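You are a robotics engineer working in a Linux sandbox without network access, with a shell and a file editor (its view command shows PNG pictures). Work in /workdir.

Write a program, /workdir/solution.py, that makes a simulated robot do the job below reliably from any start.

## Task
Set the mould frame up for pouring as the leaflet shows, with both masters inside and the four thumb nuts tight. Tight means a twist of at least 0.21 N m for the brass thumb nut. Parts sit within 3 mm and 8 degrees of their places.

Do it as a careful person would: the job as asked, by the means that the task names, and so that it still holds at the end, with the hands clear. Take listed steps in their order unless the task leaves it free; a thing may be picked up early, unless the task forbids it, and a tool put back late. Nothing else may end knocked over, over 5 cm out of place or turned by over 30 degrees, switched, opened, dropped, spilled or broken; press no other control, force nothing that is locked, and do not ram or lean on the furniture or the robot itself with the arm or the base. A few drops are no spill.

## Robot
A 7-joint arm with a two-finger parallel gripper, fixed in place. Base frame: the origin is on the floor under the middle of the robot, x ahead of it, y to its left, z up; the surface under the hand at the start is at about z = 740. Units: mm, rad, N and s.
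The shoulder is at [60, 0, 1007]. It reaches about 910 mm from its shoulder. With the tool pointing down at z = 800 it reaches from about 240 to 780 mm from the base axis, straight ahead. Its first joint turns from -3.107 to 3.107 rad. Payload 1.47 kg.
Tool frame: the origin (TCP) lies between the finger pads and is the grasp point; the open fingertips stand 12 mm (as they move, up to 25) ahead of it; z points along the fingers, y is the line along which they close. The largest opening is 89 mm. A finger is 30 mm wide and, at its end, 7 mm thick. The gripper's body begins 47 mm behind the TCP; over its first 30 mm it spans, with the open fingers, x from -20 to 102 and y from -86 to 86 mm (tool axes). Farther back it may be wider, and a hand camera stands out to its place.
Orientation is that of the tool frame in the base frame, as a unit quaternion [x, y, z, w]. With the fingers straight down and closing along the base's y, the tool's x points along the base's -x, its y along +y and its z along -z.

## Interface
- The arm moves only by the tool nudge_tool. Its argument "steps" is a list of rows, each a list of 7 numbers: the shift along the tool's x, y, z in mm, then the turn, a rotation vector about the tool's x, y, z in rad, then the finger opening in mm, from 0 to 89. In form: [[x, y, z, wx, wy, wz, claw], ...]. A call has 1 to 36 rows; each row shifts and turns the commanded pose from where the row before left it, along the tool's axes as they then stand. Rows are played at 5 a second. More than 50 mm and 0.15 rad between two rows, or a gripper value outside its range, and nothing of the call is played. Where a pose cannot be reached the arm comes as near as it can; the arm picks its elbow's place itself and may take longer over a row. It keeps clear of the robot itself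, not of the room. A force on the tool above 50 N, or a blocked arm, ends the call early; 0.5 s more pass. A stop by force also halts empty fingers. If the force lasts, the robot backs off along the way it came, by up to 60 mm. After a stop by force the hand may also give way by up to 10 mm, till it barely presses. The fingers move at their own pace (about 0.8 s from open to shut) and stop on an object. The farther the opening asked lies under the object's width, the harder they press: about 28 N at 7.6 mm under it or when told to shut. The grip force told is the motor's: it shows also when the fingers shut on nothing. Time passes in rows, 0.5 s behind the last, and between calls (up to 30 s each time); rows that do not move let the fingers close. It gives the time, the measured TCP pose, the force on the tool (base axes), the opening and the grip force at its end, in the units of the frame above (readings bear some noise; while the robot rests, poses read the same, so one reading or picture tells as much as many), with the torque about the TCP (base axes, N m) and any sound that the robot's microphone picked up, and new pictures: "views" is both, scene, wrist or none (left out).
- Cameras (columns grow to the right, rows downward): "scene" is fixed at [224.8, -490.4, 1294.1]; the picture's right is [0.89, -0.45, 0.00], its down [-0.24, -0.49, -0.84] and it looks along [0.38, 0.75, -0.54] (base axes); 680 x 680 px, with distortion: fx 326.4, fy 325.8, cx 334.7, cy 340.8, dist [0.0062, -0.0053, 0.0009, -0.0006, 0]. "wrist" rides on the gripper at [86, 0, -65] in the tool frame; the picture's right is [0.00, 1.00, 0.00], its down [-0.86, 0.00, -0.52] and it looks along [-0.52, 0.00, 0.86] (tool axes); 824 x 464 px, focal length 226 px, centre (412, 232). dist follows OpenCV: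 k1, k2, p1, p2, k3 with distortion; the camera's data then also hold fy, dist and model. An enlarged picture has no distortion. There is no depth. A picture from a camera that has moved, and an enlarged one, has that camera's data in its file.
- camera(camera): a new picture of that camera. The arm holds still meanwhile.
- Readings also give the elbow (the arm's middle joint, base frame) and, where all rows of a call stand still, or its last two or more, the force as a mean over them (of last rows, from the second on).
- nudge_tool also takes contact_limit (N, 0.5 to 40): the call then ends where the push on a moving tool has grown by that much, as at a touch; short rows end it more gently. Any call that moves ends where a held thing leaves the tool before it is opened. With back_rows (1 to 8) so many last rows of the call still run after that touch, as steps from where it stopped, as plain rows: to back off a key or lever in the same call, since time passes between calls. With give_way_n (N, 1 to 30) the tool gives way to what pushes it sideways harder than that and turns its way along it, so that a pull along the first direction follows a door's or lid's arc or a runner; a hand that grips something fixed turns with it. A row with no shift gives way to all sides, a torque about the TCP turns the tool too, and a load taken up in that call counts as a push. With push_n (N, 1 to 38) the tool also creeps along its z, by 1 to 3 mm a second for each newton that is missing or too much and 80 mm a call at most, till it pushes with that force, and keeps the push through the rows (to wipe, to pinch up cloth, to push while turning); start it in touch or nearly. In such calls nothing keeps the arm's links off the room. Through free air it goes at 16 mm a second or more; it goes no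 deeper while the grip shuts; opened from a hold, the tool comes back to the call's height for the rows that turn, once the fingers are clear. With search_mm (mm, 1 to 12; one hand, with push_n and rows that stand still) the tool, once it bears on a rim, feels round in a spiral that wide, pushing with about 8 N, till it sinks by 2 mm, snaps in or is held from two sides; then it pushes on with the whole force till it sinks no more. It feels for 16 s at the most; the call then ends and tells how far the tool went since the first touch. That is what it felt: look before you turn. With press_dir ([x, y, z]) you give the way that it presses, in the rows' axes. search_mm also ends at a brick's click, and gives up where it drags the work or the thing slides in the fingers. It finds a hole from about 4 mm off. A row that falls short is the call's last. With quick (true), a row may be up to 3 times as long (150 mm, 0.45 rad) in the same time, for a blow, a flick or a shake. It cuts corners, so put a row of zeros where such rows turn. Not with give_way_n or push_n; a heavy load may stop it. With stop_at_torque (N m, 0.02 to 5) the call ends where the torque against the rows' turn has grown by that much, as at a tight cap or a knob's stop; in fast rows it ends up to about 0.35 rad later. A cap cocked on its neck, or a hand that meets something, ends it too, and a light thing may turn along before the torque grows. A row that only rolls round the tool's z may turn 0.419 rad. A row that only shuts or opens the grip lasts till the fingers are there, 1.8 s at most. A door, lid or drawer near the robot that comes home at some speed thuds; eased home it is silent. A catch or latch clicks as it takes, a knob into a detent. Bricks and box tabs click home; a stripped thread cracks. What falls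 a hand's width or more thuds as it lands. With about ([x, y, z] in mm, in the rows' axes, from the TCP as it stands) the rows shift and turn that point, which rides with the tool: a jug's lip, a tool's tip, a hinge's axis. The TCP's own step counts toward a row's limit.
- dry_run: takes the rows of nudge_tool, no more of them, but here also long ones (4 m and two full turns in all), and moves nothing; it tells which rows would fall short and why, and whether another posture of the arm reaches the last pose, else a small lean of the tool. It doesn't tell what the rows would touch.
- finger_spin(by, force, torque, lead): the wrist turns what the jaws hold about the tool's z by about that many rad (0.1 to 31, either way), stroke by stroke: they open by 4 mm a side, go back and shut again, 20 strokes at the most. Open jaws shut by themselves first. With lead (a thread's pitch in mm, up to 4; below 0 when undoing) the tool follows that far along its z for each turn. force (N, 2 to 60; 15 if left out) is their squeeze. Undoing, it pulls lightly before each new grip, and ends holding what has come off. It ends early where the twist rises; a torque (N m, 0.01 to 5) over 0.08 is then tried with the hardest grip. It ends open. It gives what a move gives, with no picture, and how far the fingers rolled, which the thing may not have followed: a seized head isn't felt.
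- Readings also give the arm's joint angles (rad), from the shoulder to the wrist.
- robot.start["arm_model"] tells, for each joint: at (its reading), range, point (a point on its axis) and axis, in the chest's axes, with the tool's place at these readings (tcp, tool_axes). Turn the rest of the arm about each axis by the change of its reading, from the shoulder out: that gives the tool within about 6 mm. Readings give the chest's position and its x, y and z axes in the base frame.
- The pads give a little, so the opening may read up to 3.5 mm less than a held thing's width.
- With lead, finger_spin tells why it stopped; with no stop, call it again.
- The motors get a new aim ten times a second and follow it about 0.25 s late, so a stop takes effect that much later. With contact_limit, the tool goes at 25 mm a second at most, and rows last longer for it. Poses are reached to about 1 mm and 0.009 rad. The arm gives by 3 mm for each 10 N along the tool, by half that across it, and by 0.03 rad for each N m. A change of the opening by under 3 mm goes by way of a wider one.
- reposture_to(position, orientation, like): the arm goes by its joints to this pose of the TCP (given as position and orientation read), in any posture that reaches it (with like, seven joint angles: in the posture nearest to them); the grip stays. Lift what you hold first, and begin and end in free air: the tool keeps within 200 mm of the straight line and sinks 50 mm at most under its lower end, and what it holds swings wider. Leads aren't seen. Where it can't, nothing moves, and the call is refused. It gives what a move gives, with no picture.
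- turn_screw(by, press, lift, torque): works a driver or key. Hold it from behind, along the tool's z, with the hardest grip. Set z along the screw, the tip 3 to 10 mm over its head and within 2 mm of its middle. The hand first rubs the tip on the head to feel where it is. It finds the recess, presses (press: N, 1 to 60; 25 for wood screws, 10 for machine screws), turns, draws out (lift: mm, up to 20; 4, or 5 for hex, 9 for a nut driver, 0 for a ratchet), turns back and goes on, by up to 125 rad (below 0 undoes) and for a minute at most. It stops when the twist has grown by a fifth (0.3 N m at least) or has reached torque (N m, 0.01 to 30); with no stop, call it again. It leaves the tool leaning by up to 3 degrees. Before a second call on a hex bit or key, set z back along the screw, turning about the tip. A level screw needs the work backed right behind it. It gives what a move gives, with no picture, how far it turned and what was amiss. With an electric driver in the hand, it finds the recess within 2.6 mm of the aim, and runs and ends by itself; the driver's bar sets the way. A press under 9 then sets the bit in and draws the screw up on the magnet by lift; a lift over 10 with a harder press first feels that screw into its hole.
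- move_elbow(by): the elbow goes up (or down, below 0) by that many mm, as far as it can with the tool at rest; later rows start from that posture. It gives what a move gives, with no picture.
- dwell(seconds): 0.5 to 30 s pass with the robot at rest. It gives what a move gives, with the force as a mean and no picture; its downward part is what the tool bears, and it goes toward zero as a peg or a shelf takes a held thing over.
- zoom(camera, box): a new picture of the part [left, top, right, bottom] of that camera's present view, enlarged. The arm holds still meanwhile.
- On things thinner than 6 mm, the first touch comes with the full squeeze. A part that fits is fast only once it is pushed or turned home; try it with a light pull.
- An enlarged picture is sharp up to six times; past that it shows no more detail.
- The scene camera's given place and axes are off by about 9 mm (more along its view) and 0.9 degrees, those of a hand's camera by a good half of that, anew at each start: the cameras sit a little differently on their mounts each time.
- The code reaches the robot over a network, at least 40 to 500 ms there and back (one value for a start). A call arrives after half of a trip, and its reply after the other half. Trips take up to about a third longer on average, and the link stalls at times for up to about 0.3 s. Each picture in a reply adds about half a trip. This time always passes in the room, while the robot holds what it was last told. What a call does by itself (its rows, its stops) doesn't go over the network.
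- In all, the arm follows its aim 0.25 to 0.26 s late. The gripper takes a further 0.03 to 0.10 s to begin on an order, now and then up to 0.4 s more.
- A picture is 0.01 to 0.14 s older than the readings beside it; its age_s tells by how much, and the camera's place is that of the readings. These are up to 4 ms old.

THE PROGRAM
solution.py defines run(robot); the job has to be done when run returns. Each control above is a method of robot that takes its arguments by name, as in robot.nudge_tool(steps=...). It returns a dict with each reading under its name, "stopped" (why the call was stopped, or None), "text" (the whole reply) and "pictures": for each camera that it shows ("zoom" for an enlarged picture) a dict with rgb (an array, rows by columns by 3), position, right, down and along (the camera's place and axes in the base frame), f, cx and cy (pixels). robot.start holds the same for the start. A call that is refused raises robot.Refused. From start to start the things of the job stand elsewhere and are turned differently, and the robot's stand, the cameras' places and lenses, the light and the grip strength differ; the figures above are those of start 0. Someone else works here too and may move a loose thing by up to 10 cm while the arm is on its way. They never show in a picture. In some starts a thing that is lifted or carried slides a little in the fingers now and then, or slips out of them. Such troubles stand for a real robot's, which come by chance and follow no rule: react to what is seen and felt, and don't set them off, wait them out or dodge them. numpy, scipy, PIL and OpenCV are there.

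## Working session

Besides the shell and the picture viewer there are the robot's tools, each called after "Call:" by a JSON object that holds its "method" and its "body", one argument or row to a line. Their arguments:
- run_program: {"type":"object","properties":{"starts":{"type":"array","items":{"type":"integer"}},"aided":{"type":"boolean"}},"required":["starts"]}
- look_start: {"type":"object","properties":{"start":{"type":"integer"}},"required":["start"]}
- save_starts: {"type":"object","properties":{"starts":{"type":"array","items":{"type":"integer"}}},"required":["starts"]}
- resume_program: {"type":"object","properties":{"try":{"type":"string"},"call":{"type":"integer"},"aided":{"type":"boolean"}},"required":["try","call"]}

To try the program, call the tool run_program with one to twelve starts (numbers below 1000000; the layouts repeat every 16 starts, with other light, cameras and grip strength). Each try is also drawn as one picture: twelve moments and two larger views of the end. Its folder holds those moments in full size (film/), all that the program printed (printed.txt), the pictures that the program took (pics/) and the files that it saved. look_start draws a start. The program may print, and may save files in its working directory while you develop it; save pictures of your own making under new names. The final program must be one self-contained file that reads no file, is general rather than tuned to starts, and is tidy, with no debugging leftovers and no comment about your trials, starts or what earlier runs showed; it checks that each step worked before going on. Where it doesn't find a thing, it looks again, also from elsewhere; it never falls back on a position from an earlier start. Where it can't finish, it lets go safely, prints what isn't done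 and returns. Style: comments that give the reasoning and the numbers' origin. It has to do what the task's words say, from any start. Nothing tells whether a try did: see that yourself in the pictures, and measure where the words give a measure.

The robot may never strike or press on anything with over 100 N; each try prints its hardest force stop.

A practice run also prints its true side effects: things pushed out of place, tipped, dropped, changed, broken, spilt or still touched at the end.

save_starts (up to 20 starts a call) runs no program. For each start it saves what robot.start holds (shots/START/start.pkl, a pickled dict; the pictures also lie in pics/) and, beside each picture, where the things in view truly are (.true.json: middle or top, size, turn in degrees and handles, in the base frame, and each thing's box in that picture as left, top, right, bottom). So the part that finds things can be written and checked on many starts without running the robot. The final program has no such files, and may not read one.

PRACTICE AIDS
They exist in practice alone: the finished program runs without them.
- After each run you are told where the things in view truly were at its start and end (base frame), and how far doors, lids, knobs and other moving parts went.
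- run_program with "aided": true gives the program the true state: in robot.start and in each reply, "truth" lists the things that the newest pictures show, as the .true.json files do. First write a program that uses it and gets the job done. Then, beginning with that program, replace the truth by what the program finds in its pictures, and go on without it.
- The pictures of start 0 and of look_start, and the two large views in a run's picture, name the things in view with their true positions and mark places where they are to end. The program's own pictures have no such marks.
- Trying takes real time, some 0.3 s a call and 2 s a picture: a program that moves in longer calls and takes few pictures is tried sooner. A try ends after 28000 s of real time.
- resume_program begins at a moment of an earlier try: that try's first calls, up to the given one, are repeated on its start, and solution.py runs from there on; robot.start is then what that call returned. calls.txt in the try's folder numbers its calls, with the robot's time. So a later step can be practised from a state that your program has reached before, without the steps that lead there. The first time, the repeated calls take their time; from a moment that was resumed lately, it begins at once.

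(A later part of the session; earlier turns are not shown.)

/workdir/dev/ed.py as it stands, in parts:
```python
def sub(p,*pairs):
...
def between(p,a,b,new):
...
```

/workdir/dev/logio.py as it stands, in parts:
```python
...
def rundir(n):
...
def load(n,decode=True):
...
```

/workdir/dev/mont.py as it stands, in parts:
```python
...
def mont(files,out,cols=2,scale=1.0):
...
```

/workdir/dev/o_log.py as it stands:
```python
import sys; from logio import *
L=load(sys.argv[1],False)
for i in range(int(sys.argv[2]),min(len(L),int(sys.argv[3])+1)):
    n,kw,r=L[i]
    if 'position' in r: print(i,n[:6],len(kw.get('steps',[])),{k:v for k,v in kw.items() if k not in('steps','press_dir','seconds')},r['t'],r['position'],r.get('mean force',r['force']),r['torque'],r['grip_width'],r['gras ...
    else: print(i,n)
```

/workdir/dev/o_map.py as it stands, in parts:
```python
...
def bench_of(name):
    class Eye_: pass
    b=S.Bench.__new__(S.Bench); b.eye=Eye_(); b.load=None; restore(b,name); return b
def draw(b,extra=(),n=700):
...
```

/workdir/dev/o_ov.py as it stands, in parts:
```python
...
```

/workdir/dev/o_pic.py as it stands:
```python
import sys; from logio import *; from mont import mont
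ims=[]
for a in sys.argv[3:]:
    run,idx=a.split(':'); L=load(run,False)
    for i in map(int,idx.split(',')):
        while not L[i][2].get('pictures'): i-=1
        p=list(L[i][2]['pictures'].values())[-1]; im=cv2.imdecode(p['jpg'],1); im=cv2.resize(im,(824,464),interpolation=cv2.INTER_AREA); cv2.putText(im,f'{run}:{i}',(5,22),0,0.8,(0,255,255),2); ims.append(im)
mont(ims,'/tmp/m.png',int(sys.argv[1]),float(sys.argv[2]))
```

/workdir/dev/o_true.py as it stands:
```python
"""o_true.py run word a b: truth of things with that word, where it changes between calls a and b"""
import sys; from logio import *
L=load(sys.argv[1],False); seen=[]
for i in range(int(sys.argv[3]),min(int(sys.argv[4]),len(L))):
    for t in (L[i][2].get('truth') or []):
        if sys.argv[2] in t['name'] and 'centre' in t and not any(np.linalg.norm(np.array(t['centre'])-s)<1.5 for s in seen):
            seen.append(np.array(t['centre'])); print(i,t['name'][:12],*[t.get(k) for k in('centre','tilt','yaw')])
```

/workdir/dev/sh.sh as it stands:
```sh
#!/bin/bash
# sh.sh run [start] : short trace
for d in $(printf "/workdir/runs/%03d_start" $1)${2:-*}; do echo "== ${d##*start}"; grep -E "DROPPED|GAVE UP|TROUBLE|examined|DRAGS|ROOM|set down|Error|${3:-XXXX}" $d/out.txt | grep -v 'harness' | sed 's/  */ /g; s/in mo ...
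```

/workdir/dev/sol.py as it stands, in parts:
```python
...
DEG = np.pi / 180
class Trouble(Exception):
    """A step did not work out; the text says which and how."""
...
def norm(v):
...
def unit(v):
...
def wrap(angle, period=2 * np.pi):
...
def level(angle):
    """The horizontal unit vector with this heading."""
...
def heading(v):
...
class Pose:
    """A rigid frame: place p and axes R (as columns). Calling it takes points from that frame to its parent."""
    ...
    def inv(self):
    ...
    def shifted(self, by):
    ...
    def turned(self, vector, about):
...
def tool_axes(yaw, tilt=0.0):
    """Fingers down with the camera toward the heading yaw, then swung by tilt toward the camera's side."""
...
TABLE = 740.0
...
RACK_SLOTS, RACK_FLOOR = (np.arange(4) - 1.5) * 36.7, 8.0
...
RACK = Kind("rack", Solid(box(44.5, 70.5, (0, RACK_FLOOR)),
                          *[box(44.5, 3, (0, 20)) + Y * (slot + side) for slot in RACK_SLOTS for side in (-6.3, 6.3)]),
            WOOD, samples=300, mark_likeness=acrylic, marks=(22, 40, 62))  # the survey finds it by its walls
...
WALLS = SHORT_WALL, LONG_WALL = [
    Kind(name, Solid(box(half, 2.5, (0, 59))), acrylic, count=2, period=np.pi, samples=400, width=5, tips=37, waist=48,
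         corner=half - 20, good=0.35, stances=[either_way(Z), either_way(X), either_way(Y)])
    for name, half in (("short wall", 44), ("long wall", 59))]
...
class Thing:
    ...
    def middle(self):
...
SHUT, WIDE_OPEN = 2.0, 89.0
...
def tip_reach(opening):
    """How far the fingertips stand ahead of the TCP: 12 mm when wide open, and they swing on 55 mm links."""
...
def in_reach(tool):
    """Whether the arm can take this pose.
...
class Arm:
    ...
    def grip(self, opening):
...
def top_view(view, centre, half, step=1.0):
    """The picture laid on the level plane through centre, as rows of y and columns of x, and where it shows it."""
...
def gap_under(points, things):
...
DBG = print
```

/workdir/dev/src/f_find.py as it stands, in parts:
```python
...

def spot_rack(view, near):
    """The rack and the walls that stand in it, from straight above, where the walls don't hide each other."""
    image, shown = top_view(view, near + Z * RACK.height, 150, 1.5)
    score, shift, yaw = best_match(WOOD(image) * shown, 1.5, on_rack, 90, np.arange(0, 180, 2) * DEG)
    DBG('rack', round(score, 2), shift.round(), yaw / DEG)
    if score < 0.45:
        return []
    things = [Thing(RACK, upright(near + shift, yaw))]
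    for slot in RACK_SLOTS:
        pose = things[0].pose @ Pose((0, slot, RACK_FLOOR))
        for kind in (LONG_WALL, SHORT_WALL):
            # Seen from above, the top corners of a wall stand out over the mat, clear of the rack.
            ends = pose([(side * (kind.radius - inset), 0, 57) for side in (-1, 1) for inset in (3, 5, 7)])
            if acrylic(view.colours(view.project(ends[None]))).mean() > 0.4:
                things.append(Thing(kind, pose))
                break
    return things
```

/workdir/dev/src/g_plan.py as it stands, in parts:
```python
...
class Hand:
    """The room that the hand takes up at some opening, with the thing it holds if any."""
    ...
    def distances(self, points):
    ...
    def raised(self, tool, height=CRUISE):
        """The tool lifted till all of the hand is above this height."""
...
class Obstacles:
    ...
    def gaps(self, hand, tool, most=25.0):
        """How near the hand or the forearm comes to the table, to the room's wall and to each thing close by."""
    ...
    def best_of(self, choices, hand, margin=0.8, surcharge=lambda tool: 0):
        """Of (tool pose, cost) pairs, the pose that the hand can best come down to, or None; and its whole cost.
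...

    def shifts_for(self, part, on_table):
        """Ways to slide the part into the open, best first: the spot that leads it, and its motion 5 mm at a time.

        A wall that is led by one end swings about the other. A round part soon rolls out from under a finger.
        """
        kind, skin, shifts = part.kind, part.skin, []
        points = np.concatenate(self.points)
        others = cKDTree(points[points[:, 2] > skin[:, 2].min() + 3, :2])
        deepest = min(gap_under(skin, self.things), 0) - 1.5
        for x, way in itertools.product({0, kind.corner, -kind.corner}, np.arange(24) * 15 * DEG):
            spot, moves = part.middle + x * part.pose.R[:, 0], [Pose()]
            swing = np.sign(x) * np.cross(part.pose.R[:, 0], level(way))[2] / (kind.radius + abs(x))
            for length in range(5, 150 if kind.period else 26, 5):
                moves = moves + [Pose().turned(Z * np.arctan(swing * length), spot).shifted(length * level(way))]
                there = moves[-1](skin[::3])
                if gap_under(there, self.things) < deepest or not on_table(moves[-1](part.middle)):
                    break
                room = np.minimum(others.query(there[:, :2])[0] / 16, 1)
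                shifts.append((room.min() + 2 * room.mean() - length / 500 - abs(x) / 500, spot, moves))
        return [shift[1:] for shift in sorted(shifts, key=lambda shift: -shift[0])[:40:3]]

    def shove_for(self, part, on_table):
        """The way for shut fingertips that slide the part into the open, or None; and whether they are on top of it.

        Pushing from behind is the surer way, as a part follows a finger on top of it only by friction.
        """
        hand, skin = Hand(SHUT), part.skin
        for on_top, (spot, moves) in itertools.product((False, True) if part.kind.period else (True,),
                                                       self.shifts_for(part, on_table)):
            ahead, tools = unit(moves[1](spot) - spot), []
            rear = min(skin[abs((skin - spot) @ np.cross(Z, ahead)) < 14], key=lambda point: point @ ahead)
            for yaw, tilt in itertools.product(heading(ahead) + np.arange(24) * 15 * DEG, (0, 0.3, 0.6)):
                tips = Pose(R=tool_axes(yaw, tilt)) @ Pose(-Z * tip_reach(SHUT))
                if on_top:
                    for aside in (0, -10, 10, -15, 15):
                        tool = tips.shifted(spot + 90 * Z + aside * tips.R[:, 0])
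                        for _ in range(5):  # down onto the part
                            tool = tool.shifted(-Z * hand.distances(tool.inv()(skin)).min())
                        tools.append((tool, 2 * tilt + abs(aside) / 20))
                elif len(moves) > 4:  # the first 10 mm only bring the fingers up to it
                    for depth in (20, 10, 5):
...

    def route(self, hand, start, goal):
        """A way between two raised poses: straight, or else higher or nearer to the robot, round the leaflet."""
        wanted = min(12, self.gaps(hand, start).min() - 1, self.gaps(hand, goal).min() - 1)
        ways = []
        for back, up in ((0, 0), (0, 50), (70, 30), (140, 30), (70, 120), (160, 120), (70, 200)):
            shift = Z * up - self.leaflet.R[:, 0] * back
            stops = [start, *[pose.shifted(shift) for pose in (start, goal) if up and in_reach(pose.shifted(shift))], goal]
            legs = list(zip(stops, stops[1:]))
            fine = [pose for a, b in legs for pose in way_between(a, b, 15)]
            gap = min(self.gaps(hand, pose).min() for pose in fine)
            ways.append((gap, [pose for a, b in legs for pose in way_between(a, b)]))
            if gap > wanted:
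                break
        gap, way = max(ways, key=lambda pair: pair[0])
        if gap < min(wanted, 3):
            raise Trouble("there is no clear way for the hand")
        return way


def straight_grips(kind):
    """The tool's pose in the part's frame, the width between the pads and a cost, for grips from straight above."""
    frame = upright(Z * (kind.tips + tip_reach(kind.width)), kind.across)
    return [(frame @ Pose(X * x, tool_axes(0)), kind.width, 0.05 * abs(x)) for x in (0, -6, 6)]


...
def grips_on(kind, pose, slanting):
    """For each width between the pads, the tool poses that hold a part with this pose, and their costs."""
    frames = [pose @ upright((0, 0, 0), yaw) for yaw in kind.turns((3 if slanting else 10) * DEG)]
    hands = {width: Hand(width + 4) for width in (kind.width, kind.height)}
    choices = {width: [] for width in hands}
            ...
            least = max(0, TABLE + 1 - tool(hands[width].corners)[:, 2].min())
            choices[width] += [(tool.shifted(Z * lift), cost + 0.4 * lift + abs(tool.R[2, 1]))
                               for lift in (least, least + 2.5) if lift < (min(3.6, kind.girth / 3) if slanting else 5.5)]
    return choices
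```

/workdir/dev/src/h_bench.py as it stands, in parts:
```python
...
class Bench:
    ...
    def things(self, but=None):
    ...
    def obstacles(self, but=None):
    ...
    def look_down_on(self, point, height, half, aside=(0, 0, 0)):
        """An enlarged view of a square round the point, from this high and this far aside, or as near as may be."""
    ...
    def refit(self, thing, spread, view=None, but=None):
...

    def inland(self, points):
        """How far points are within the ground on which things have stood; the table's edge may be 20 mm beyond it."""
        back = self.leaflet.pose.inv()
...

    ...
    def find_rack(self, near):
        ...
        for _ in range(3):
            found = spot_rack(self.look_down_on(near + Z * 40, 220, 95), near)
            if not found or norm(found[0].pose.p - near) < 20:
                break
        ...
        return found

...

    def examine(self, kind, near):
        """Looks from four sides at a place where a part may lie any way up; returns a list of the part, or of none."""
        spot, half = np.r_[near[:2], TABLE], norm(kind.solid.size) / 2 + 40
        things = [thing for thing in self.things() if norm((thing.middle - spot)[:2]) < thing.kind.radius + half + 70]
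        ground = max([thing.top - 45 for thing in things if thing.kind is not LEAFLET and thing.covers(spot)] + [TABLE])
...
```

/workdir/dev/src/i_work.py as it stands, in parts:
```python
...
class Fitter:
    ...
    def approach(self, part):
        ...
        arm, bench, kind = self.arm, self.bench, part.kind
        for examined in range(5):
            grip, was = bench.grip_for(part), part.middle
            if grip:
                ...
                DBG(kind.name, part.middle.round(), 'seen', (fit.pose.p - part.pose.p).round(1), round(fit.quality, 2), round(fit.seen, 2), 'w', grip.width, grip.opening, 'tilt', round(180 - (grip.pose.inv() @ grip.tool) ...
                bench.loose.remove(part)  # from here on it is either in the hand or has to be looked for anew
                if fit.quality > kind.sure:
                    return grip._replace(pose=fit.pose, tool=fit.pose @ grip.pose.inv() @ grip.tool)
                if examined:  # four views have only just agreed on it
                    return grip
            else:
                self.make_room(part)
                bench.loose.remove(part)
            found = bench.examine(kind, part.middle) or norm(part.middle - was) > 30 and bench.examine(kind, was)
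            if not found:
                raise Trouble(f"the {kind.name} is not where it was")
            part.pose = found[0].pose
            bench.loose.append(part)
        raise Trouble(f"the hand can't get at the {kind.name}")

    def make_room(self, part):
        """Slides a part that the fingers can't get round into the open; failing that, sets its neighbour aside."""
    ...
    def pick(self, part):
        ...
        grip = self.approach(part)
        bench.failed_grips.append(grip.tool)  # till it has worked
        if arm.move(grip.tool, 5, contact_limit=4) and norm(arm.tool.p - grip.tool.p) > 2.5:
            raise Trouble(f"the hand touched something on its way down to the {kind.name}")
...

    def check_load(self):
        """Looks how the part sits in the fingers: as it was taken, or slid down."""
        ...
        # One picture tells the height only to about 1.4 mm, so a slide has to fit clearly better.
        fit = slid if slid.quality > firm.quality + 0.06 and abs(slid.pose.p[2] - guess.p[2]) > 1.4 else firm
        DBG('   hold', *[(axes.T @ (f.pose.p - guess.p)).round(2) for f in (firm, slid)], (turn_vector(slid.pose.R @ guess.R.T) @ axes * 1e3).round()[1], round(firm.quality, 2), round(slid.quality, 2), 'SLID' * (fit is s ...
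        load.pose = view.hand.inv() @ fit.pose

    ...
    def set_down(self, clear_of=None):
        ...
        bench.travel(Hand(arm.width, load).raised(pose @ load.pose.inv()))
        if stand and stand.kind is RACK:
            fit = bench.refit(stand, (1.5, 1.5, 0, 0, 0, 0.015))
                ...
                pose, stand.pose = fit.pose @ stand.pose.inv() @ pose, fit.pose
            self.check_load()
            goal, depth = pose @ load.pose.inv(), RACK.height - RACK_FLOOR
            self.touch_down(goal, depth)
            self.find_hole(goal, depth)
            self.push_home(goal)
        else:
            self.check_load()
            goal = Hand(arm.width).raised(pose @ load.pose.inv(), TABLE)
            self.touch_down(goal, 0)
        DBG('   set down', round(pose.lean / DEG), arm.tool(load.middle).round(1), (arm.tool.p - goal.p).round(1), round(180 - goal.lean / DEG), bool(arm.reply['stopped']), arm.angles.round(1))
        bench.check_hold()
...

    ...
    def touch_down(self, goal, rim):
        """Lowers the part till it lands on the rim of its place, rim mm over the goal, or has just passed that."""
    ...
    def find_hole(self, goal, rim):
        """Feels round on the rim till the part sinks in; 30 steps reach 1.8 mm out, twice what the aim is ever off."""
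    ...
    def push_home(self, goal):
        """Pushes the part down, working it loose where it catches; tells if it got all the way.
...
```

```bash
cd /workdir; dev/sh.sh 36 '*' 'seen|sits'
```

```text
== 7
 7 DRAGS long wall True [108. -63. 0.] 16 [108.1 -61.9 -31.2] 0 False
 20 examined long wall [544.3 358.4 768.4] 90 0.24 0.24 0.77
 32 examined long wall [527.2 364.9 747.8] 79 0.74 0.74 0.45
 38 DRAGS long wall True [126. -73. 0.] 0 [123.4 -70.9 -8.1] 0 False
 51 examined long wall [606.4 302.2 742.7] 90 0.76 0.76 0.92
 55 long wall [606. 302. 743.] seen [ 0.2 -0.2 0. ] 0.84 0.55 w 59.0 73.0 tilt 90 54 gap 11.1
 69 set down 90 [499.4 129. 743. ] [-0.1 0.5 0.5] 54 True [-0.4 0.8 0.4 1.8 0.4 1.3 -2.5]
 75 long wall [499. 129. 743.] seen [ 0. -0.2 0. ] 0.97 1.0 w 59.0 73.0 tilt 90 62 gap 25.0
 93 set down 90 [454.1 293.2 807.3] [ 0.7 -0.1 0.3] 28 False [ 0.5 0.7 0.2 1.4 -0.2 1.6 -0. ]
 99 long wall [454. 293. 807.] seen [0. 0. 0.] 0.0 0.63 w 5 19 tilt 28 62 gap 14.4
 111 examined long wall [494.7 337.6 762.9] 90 0.95 0.95 1.0
 120 long wall [495. 338. 763.] seen [-0.4 -0. 0. ] 0.95 1.0 w 59.0 73.0 tilt 90 62 gap 2.6
 121 TROUBLE the hand touched something on its way down to the long wall | stopped in row 4: the force on the 
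 166 examined thumb nut [644. 244.7 747.3] 0 0.83 0.83 1.0
 202 examined long wall [494.5 337.9 763. ] 90 0.87 0.87 1.0
 211 long wall [494. 338. 763.] seen [-0. -0.3 0. ] 0.98 1.0 w 59.0 73.0 tilt 90 45 gap 1.0
 261 TROUBLE the long wall finds no way into its place | 59.3
 302 TROUBLE the long wall finds no way into its place | 59.3
 318 set down 90 [417.4 247.1 808.1] [1.2 0.4 1. ] 43 False [ 0.6 0.7 0.1 1.4 -0.1 1.8 -0.1]
 343 long wall [417. 247. 807.] seen [2.9 3.5 0. ] 0.17 0.65 w 5 19 tilt 28 62 gap 25.0
 355 examined long wall [418. 248.2 807.3] 90 0.6 0.6 0.78
 361 long wall [418. 248. 807.] seen [-0.1 -0.1 0. ] 0.02 0.94 w 5 19 tilt 28 62 gap 25.0
 366 TROUBLE the fingers did not close on the long wall | 18.9
 436 examined long wall [478.2 269.4 807.1] 90 0.62 0.62 0.67
 448 examined thumb nut [571.9 236.4 747.6] 0 0.84 0.84 0.99
 454 long wall [478. 269. 807.] seen [ 0.7 -0.1 0. ] 0.61 1.0 w 5 19 tilt 28 62 gap 25.0
 501 TROUBLE the long wall finds no way into its place | 5.0
 540 TROUBLE the long wall finds no way into its place | 5.0
 582 TROUBLE the long wall finds no way into its place | 5.0
```

```bash
cd /workdir/dev; export OMP_NUM_THREADS=1; python3 o_true.py 36_7 long 84 125 | grep -v '29[01].0, 37'; python3 o_log.py 36_7 88 99 | cut -c1-170; grep -E ' rack|touch|first|down |hold' ../runs/036_start7/out.txt | cut -c1-120 | head -40; python3 o_true.py 36_7 long 316 370 | grep -v '29[01].0, 37'; python3 o_pic.py 3 0.5 36_7:88,99,120,228,343,361
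```

```text
84 long acrylic [452.0, 292.0, 920.0] 91 114.0
85 long acrylic [453.0, 295.0, 836.0] 90 23.0
86 long acrylic [455.0, 293.0, 820.0] 90 27.0
87 long acrylic [453.0, 293.0, 822.0] 90 28.0
89 long acrylic [452.0, 294.0, 821.0] 90 27.0
90 long acrylic [453.0, 293.0, 815.0] 90 26.0
91 long acrylic [454.0, 293.0, 807.0] 90 38.0
92 long acrylic [489.0, 331.0, 766.0] 90 -132.0
93 long acrylic [495.0, 338.0, 762.0] 90 -132.0
88 nudge_ 1 {} 1147.7 [467.0, 308.8, 873.6] [-0.2, -0.4, -0.9] [0.01, 0.01, 0.0] 59.4 26.9  
89 nudge_ 1 {} 1148.5 [466.9, 308.5, 872.0] [-0.9, 0.5, 0.1] [0.05, -0.04, 0.04] 59.4 27.5  
90 nudge_ 6 {'contact_limit': 3} 1150.2 [468.0, 308.6, 866.6] [0.3, -0.4, -0.4] [0.02, -0.01, -0.03] 59.4 27.9  
91 nudge_ 6 {'contact_limit': 8} 1152.0 [468.4, 308.3, 858.7] [0.6, 1.3, 1.0] [0.04, 0.01, 0.0] 59.4 27.8  
92 nudge_ 1 {} 1153.0 [467.6, 307.9, 858.8] [0.0, 0.12, -0.19] [0.02, 0.02, 0.01] 65.3 0.0  
93 nudge_ 2 {} 1154.1 [467.9, 308.4, 884.7] [0.2, -0.2, 0.3] [0.01, 0.01, -0.01] 65.3 0.0  
94 nudge_ 12 {} 1157.1 [474.1, 273.0, 931.3] [-0.9, 0.2, 0.4] [-0.02, 0.01, -0.02] 19.2 0.0  
95 nudge_ 1 {} 1157.8 [476.0, 271.9, 932.1] [-0.5, 0.0, 0.9] [0.0, 0.02, 0.0] 19.2 0.0  
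96 dwell 0 {} 1158.9 [475.8, 272.0, 932.2] [-0.1, -0.25, -0.25] [0.0, -0.04, 0.0] 19.2 0.0  
97 zoom
98 nudge_ 10 {} 1161.6 [396.3, 331.5, 890.7] [-0.1, 0.6, 0.5] [0.02, 0.01, -0.04] 19.2 0.0  
99 dwell 0 {} 1162.7 [396.3, 331.2, 890.5] [0.09, -0.3, -0.06] [0.01, 0.04, 0.0] 19.2 0.1  
  63    hold [-0.28  0.03  0.19] [-0.34 -0.18 -0.78] 10.0 0.84 0.89 
  69    first [-0.2  0.5  0.5]
  69    set down 90 [499.4 129.  743. ] [-0.1  0.5  0.5] 54 True [-0.4  0.8  0.4  1.8  0.4  1.3 -2.5]
  84    rack [ 1.1 -3.2  0. ] 0.015 0.16 0.71
  86    hold [-0.04 -0.15 -0.68] [-0.18 -0.16 -0.75] -12.0 0.96 0.97 
  92    first [ 0.2 -0.3  8.3]
  92    touch 0 [ 0.2 -0.3  8.3]
  93    down [ 0.7 -0.3  0.3] [1. 1. 1.] False
  93    set down 90 [454.1 293.2 807.3] [ 0.7 -0.1  0.3] 28 False [ 0.5  0.7  0.2  1.4 -0.2  1.6 -0. ]
 121 TROUBLE the hand touched something on its way down to the long wall | stopped in row 4: the force on the tool  72.9
 148 rack 0.6 [-34. -50.   0.] 138.0
 151 rack 0.62 [12. 14.  0.] 138.0
 154 rack 0.19 [-60. -60.   0.] 121.99999999999999
 184 rack 0.14 [-60. -60.   0.] 124.0
 187 rack 0.6 [-32. -42.   0.] 138.0
 190 rack 0.61 [10. 12.  0.] 138.0
 223    rack [ 0.1 -0.2  0. ] -0.003 0.88 0.16
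 225    hold [ 2.01  0.08 -0.08] [ 2.47  0.09 -0.43] -60.0 0.7 0.97 
 231    first [-0.7 -0.5 12.6]
 261    touch [ 1.1 -0.7 12.2]
 265    rack [-0.2 -0.4  0. ] -0.003 0.9 0.18
 267    hold [ 1.03 -0.02  0.16] [ 1.41 -0.01 -0.21] -68.0 0.66 0.97 
 272    first [ 0.2 -0.6 12.8]
 302    touch [ 0.   0.1 12.7]
 306    rack [ 0.  -0.1  0. ] -0.001 0.88 0.2
 308    hold [ 1.7  -0.24  0.24] [ 0.48  0.04 -0.37] -58.0 0.77 0.98 
 314    first [-0.7 -0.8 13. ]
 316    touch 2 [0.4 0.1 7.8]
 317    down [0.3 0.6 1.2] [0. 2. 3.] False
 318    down [0.4 0.6 1.1] [-1.  1.  6.] False
 318    set down 90 [417.4 247.1 808.1] [1.2 0.4 1. ] 43 False [ 0.6  0.7  0.1  1.4 -0.1  1.8 -0.1]
 388 rack 0.67 [16. 36.  0.] 134.0
 391 rack 0.68 [12. 10.  0.] 134.0
 394 rack 0.09 [-60. -60.   0.] 124.0
 412 rack 0.0 [-32.  51.   0.] 94.0
 415 rack 0.67 [21. 36.  0.] 134.0
 418 rack 0.68 [10. 12.  0.] 136.0
 463    rack [-1.6 -1.4  0. ] 0.005 0.04 0.87
 465    hold [0.23 0.04 0.08] [0.13 0.02 0.38] -4.0 0.72 0.73 
 471    first [ 1.4  0.8 12.1]
316 long acrylic [418.0, 248.0, 807.0] 91 35.0
351 long acrylic [505.0, 256.0, 806.0] 90 42.0
354 long acrylic [503.0, 254.0, 807.0] 90 43.0
364 long acrylic [505.0, 253.0, 807.0] 90 44.0
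366 long acrylic [507.0, 252.0, 807.0] 90 45.0
```

View /tmp/m.png

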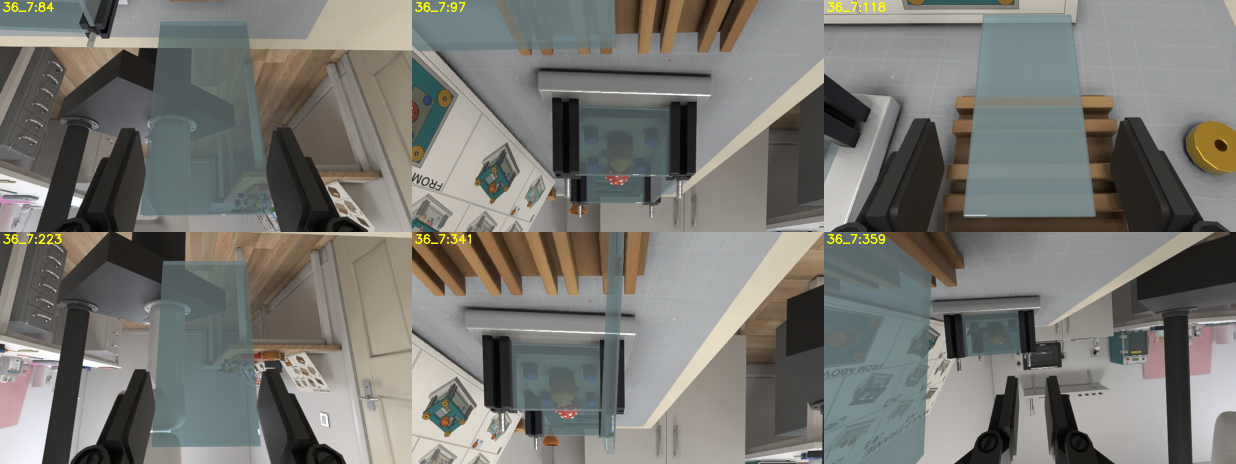

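```bash
cd /workdir/dev; export OMP_NUM_THREADS=1; python3 - <<'E'
from ed import *
sub('src/i_work.py',
("""        for examined in range(5):
""","""        for examined in range(6):
            if kind in WALLS and part.stray:  # it may have to be stood in the rack, where the camera can't see then
                bench.check_rack()
"""),
("""                bench.loose.remove(part)  # from here on it is either in the hand or has to be looked for anew
""",""),
("""                if examined:  # four views have only just agreed on it
""","""                if examined and (fit.quality > 0.1 or fit.seen < 0.3):  # four views have only just agreed on it
"""),
("""                self.make_room(part)
                bench.loose.remove(part)
            found = bench.examine(kind, part.middle) or norm(part.middle - was) > 30 and bench.examine(kind, was)
            if not found:
                raise Trouble(f"the {kind.name} is not where it was")
            part.pose = found[0].pose
            bench.loose.append(part)
""","""                self.make_room(part)
            found = (bench.examine(kind, part.middle, part)
                     or norm(part.middle - was) > 30 and bench.examine(kind, was, part))
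            if not found:
                bench.loose.remove(part)
                raise Trouble(f"the {kind.name} is not where it was")
            part.pose, part.stray = found[0].pose, True
"""),
("""        bench.failed_grips.append(grip.tool)  # till it has worked
""","""        bench.loose.remove(part)  # from here on it is either in the hand or has to be looked for anew
        bench.failed_grips.append(grip.tool)  # till it has worked
"""),
("""        fit = slid if slid.quality > firm.quality + 0.06 and abs(slid.pose.p[2] - guess.p[2]) > 1.4 else firm
""","""        fit = slid if slid.quality - firm.quality > (0.06 if abs(slid.pose.p[2] - guess.p[2]) > 1.4 else 0.15) else firm
"""))
between('src/i_work.py','        if stand and stand.kind is RACK:','        DBG(\'   set down','''        self.check_load()
        goal = Hand(arm.width).raised(pose @ load.pose.inv(), TABLE)
        depth = RACK.height - RACK_FLOOR if stand and stand.kind is RACK else 0
        self.touch_down(goal, depth)
        if depth:
            self.find_hole(goal, depth)
            self.push_home(goal)
''')
sub('src/h_bench.py',
("    def examine(self, kind, near):\n","    def examine(self, kind, near, but=None):\n"),
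("        things = [thing for thing in self.things() if norm((thing.middle - spot)[:2]) < thing.kind.radius + half + 70]","        things = [t for t in self.things(but) if norm((t.middle - spot)[:2]) < t.kind.radius + half + 70]"),
("""    def inland(self, points):
""",'''    def check_rack(self):
        """Follows the rack, which is light and easily pushed."""
        for rack in [thing for thing in self.loose if thing.kind is RACK]:
            view = self.look_down_on(rack.middle, 230, 160)
            fit = max((self.refit(guess, (2, 2, 0, 0, 0, 0.02), view, rack)
                       for guess in [rack] + spot_rack(view, rack.pose.p, 110)[:1]), key=lambda fit: fit.quality)
            DBG('   rack', (fit.pose.p - rack.pose.p).round(1), round(wrap(fit.pose.yaw - rack.pose.yaw, np.pi), 3), round(fit.quality, 2), round(fit.seen, 2))
            if fit.quality > RACK.good:
                rack.pose = fit.pose

    def inland(self, points):
'''),
("spot_rack(self.look_down_on(near + Z * 40, 220, 95), near)","spot_rack(self.look_down_on(near + Z * 40, 220, 95), near, 60)"))
sub('src/f_find.py',("def spot_rack(view, near):","def spot_rack(view, near, within):"),("top_view(view, near + Z * RACK.height, 150, 1.5)","top_view(view, near + Z * RACK.height, within + 90, 1.5)"))
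sub('src/g_plan.py',
("""            choices[width] += [(tool.shifted(Z * lift), cost + 0.4 * lift + abs(tool.R[2, 1]))
""","""            awkward = abs(tool.R[2, 1]) + max(0, -tool.R[2, 0])  # pads that lean, or the camera under the hand
            choices[width] += [(tool.shifted(Z * lift), cost + 0.4 * lift + awkward)
"""))
E
./build.sh; cat > o_shove.py <<'E'
from o_map import *
import time
ims=[]
for a in sys.argv[1:]:
    run,st,w=a.split(':'); b=bench_of(rundir(run).split('/')[-1]+f'/state{st}.pkl')
    part=[t for t in b.loose if w in t.kind.name][-1]; ob=b.obstacles(part); t=time.time()
    sh=ob.shifts_for(part,lambda s:True)
    print(a,[(round((s-part.middle)@part.pose.R[:,0]),round(heading(m[1](s)-s)/DEG),5*len(m)-5) for s,m in sh])
    way,top=ob.shove_for(part,lambda s:True); print(' ->',top,way and (way[0].p.round(),(way[-1].p-way[0].p).round(),round(180-way[0].lean/DEG)),round(time.time()-t))
    im=draw(b,[np.array([t(Z*25) for t in way]),(way[-1]@way[0].inv())(part.skin)] if way else [],2000); c=(np.array([550-part.middle[1],1050-part.middle[0]])*2000/1100).astype(int)
    ims.append(cv2.copyMakeBorder(im,300,300,300,300,0)[c[1]:c[1]+600,c[0]:c[0]+600])
mont(ims,'/tmp/m.png',4,0.6)
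E
sed -i 's/b.load=None; restore/b.load=None; b.failed_grips=[]; b.last=None; restore/' o_map.py; python3 o_shove.py 33_1:561:short 33_7:691:long 33_2:671:short 32_1:833:short
```

```text
2308 solution.py
33_1:561:short [(-24, -135, 120), (-24, -135, 135), (-24, -135, 115), (-24, -135, 100), (-24, -135, 95), (-24, -135, 70), (-24, -135, 55), (-24, -135, 40), (24, -15, 25), (24, -15, 10), (0, -120, 5), (0, -135, 25), (24, 0, 15), (0, -135, 20)]
 -> True (array([431., 235., 784.]), array([-85., -85.,   0.]), 0) 8
33_7:691:long [(-39, -30, 125), (-39, -30, 145), (-39, -30, 140), (-39, 0, 140), (-39, -15, 110), (-39, 0, 125), (0, -45, 125), (0, -45, 130), (-39, 0, 120), (-39, -30, 90), (39, -45, 130), (-39, -15, 95), (-39, -45, 135), (-39, -45, 125)]
 -> True (array([550., 361., 796.]), array([108., -63.,   0.]), 0) 24
33_2:671:short [(0, 180, 130), (0, -165, 135), (0, -165, 140), (0, 180, 145), (-24, -165, 125), (-24, 180, 130), (24, 180, 135), (-24, -165, 135), (0, -165, 125), (24, -165, 140), (-24, -165, 140), (24, -165, 145), (-24, -165, 145), (-24, 165, 135)]
 -> False (array([ 506., -196.,  766.]), array([-130.,    0.,    0.]), 0) 7
32_1:833:short [(0, -165, 35), (0, -165, 40), (0, 180, 45), (0, -135, 45), (0, -165, 50), (0, 165, 55), (0, -150, 55), (0, 180, 60), (0, 165, 65), (0, -150, 65), (0, -165, 70), (0, 165, 75), (0, -150, 75), (0, 180, 80)]
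 -> True (array([444., 145., 786.]), array([-34.,  -9.,   0.]), 0) 17
```

View /tmp/m.png

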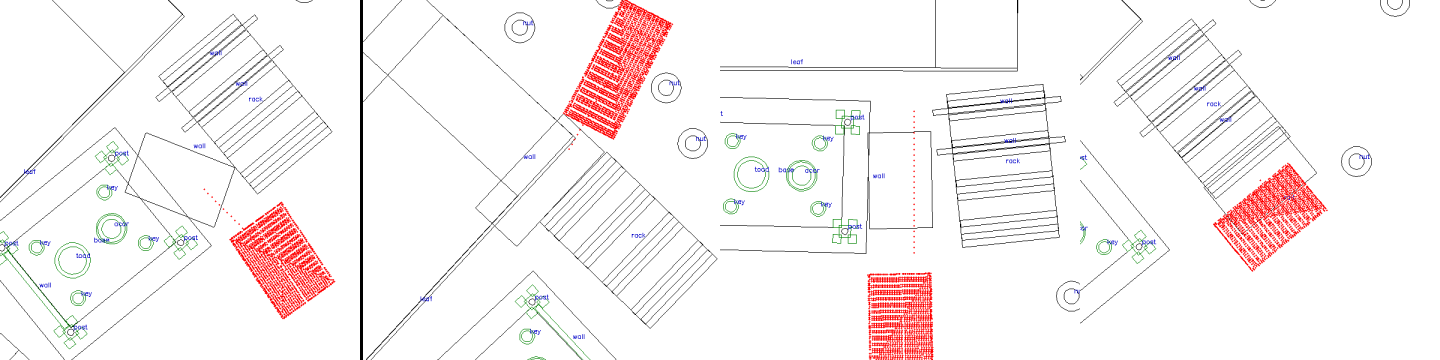

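```bash
cd /workdir/dev; export OMP_NUM_THREADS=1; python3 - <<'E'
from ed import *
between('src/g_plan.py','    def shifts_for(self','    def route(self','''    def shifts_for(self, part, on_table):
        """Ways to slide the part: how far into the open each takes it, the spot that leads, and the part's motion.

        A wall that is led by one end swings about the other. A round part soon rolls out from under a finger.
        """
        kind, skin = part.kind, part.skin
        points = np.concatenate(self.points)
        others = cKDTree(points[points[:, 2] > skin[:, 2].min() + 3, :2])
        deepest = min(gap_under(skin, self.things), 0) - 1.5
        for x, way in itertools.product({0, kind.corner, -kind.corner}, np.arange(24) * 15 * DEG):
            spot, moves, shifts = part.middle + x * part.pose.R[:, 0], [Pose()], []
            swing = np.sign(x) * np.cross(part.pose.R[:, 0], level(way))[2] / (kind.radius + abs(x))
            for length in range(5, 150 if kind.period else 26, 5):
                moves = moves + [Pose().turned(Z * np.arctan(swing * length), spot).shifted(length * level(way))]
                there = moves[-1](skin[::3])
                if gap_under(there, self.things) < deepest or not on_table(moves[-1](part.middle)):
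                    break
                room = np.minimum(others.query(there[:, :2])[0] / 16, 1)
                shifts.append((room.min() + 2 * room.mean() - length / 500 - abs(x) / 500, spot, moves))
            yield from sorted(shifts, key=lambda shift: shift[0])[-1:]

    def shove_for(self, part, on_table):
        """The way for shut fingertips that slide the part into the open, or None; and whether they are on top of it.

        Pushing from behind is the surer way, as a part follows a finger on top of it only by friction.
        """
        hand = Hand(SHUT)
        shoves = [(merit - 0.6 * on_top, on_top, spot, moves) for merit, spot, moves in self.shifts_for(part, on_table)
                  for on_top in (False, True) if on_top or part.kind.period and len(moves) > 4]
        for _, on_top, spot, moves in sorted(shoves, key=lambda shove: -shove[0])[:24]:
            ahead = unit(moves[1](spot) - spot)
            moves = moves if on_top else [Pose(5 * k * ahead) for k in range(len(moves) + 2)]

            def blocked(start):
                clear = all(in_reach(move @ start) and self.gaps(hand, move @ start).min() > 1 for move in moves[::-3])
                return 0 if clear else np.inf

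            tool, _ = self.best_of(tips_on_top(part, spot) if on_top else tips_behind(part, ahead), hand, 1, blocked)
            if tool:
                return [move @ tool for move in moves], on_top
        return None, False

''')
sub('src/g_plan.py',('def straight_grips(kind):','''def shut_tips(first_yaw=0.0):
    """Tool poses with the shut fingertips at the origin, and a cost for each."""
    return [(Pose(R=tool_axes(first_yaw + yaw, tilt)) @ Pose(-Z * tip_reach(SHUT)), 2 * tilt)
            for yaw, tilt in itertools.product(np.arange(24) * 15 * DEG, (0, 0.3, 0.6))]


def tips_on_top(part, spot):
    hand, skin = Hand(SHUT), part.skin
    for (tips, cost), aside in itertools.product(shut_tips(), (0, -10, 10, -15, 15)):
        tool = tips.shifted(spot + 90 * Z + aside * tips.R[:, 0])
        for _ in range(5):  # down onto the part
            tool = tool.shifted(-Z * hand.distances(tool.inv()(skin)).min())
        yield tool, cost + abs(aside) / 20


def tips_behind(part, ahead):
    hand, skin = Hand(SHUT), part.skin
    for aside in np.array([0, -0.25, 0.25, -0.5, 0.5]) * min(part.kind.radius, 44):
        line = skin[abs((skin - part.middle) @ np.cross(Z, ahead) - aside) < 5]
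        for (tips, cost), depth in itertools.product(shut_tips(heading(ahead)), (15, 5) if len(line) else ()):
            tool = hand.raised(tips.shifted(line[np.argmin(line @ ahead)] - 20 * ahead - depth * Z), TABLE + 1.5)
            if hand.distances(tool.inv()(skin[::3])).min() > 1:
                yield tool, cost + abs(tips.R[:, 0] @ ahead) + abs(aside) / 15 + 5 / depth


def straight_grips(kind):'''))
E
./build.sh; sed -i "s/^    sh=ob.shifts_for.*/    pass/; /print(a,\[(round((s-part/d" o_shove.py; python3 o_shove.py 33_1:561:short 33_7:691:long 33_2:671:short 32_1:833:short 33_1:624:short 33_9:330:post
```

```text
2326 solution.py
 -> True (array([431., 235., 784.]), array([-85., -85.,   0.]), 0) 2
 -> False (array([599., 339., 780.]), array([-63.,  17.,   0.]), 34) 20
 -> False (array([ 507., -188.,  766.]), array([-140.,    0.,    0.]), 0) 3
 -> False (array([512., 128., 788.]), array([-55.,   0.,   0.]), 0) 8
 -> False (array([481., 281., 766.]), array([-74., -74.,   0.]), 0) 3
 -> True (array([327., 360., 814.]), array([4., 4., 0.]), 0) 0
```

```bash
cd /workdir/dev; export OMP_NUM_THREADS=1; python3 - <<'E'
from o_map import *
for a in ('33_1:561:short','33_7:691:long'):
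    run,st,w=a.split(':'); b=bench_of(rundir(run).split('/')[-1]+f'/state{st}.pkl')
    part=[t for t in b.loose if w in t.kind.name][-1]; ob=b.obstacles(part)
    sh=sorted(ob.shifts_for(part,lambda s:True),key=lambda s:-s[0])
    print(a,[(round(q,1),round((s-part.middle)@part.pose.R[:,0]),round(heading(m[1](s)-s)/DEG),5*len(m)-5) for q,s,m in sh[:14]])
    for q,s,m in sh[:3]:
        ahead=unit(m[1](s)-s); h=Hand(SHUT)
        r=sorted([(ob.gaps(h,t).min(),c,t) for t,c in tips_behind(part,ahead) if in_reach(t)],key=lambda r:-r[0])
        print(len(r),[(round(g,1),round(c,1),t(Z*24).round().tolist(),round(180-t.lean/DEG),[round(ob.gaps(h,t.shifted(k*ahead)).min()) for k in range(0,130,20)]) for g,c,t in r[:3]])
E
```

```text
33_1:561:short [(np.float64(2.7), -24, -135, 120), (np.float64(1.3), 24, -15, 25), (np.float64(1.3), 0, -120, 5), (np.float64(1.3), 0, 15, 5), (np.float64(1.3), 24, -45, 5), (np.float64(1.3), 0, -135, 25), (np.float64(1.3), 24, -30, 5), (np.float64(1.3), 24, 0, 15), (np.float64(1.3), 0, 30, 5), (np.float64(1.3), 24, -120, 5), (np.float64(1.3), -24, -120, 5), (np.float64(1.3), 0, 45, 5), (np.float64(1.3), 24, 15, 10), (np.float64(1.3), 0, -150, 5)]
397 [(np.float64(1.1), np.float64(2.6), [496.0, 302.0, 748.0], 17, [1, 0, 0, 0, 0, 3, 3]), (np.float64(0.5), np.float64(1.9), [496.0, 302.0, 746.0], 17, [1, 0, 0, 0, 0, 2, 2]), (np.float64(0.4), np.float64(1.7), [496.0, 303.0, 748.0], 0, [0, 2, 4, 5, 7, 8, 8])]
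464 [(np.float64(0.0), np.float64(1.3), [390.0, 265.0, 745.0], 0, [0, 0, 0, 0, 0, 0, 0]), (np.float64(0.0), np.float64(2.0), [390.0, 265.0, 755.0], 0, [0, 0, 0, 0, 0, 0, 0]), (np.float64(0.0), np.float64(1.9), [390.0, 265.0, 746.0], 17, [0, 0, 0, 0, 0, 0, 0])]
513 [(np.float64(0.0), np.float64(1.3), [476.0, 311.0, 744.0], 0, [0, 0, 0, 0, 0, 0, 0]), (np.float64(0.0), np.float64(2.0), [476.0, 311.0, 754.0], 0, [0, 0, 0, 3, 0, 0, 2]), (np.float64(0.0), np.float64(1.9), [476.0, 311.0, 746.0], 17, [0, 0, 0, 0, 0, 0, 0])]
33_7:691:long [(np.float64(1.6), -39, -30, 125), (np.float64(1.5), -39, 0, 140), (np.float64(1.5), -39, -15, 110), (np.float64(1.4), 0, -45, 125), (np.float64(1.4), 39, -45, 130), (np.float64(1.4), -39, -45, 130), (np.float64(1.3), 0, 150, 100), (np.float64(1.3), 0, -60, 140), (np.float64(1.2), -39, -75, 140), (np.float64(1.2), -39, -60, 135), (np.float64(1.2), 39, -60, 135), (np.float64(1.1), 0, -75, 145), (np.float64(1.1), -39, 150, 100), (np.float64(1.1), 0, 165, 55)]
450 [(np.float64(3.7), np.float64(2.4), [456.0, 432.0, 747.0], 0, [4, 0, 0, 0, 0, 0, 0]), (np.float64(3.5), np.float64(2.0), [456.0, 432.0, 747.0], 0, [4, 2, 0, 0, 0, 0, 0]), (np.float64(3.4), np.float64(2.6), [456.0, 432.0, 747.0], 0, [3, 1, 0, 0, 0, 0, 0])]
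414 [(np.float64(1.5), np.float64(2.9), [449.0, 402.0, 751.0], 34, [2, 0, 0, 0, 0, 0, 0]), (np.float64(1.5), np.float64(3.5), [449.0, 402.0, 751.0], 34, [2, 0, 0, 0, 0, 0, 0]), (np.float64(1.5), np.float64(3.0), [449.0, 402.0, 751.0], 34, [2, 0, 0, 0, 0, 0, 0])]
420 [(np.float64(6.5), np.float64(3.3), [451.0, 424.0, 747.0], 0, [6, 0, 0, 0, 0, 0, 0]), (np.float64(6.5), np.float64(3.2), [451.0, 424.0, 747.0], 0, [6, 0, 0, 0, 0, 0, 0]), (np.float64(2.1), np.float64(2.5), [451.0, 424.0, 747.0], 0, [2, 4, 0, 0, 0, 0, 0])]
```

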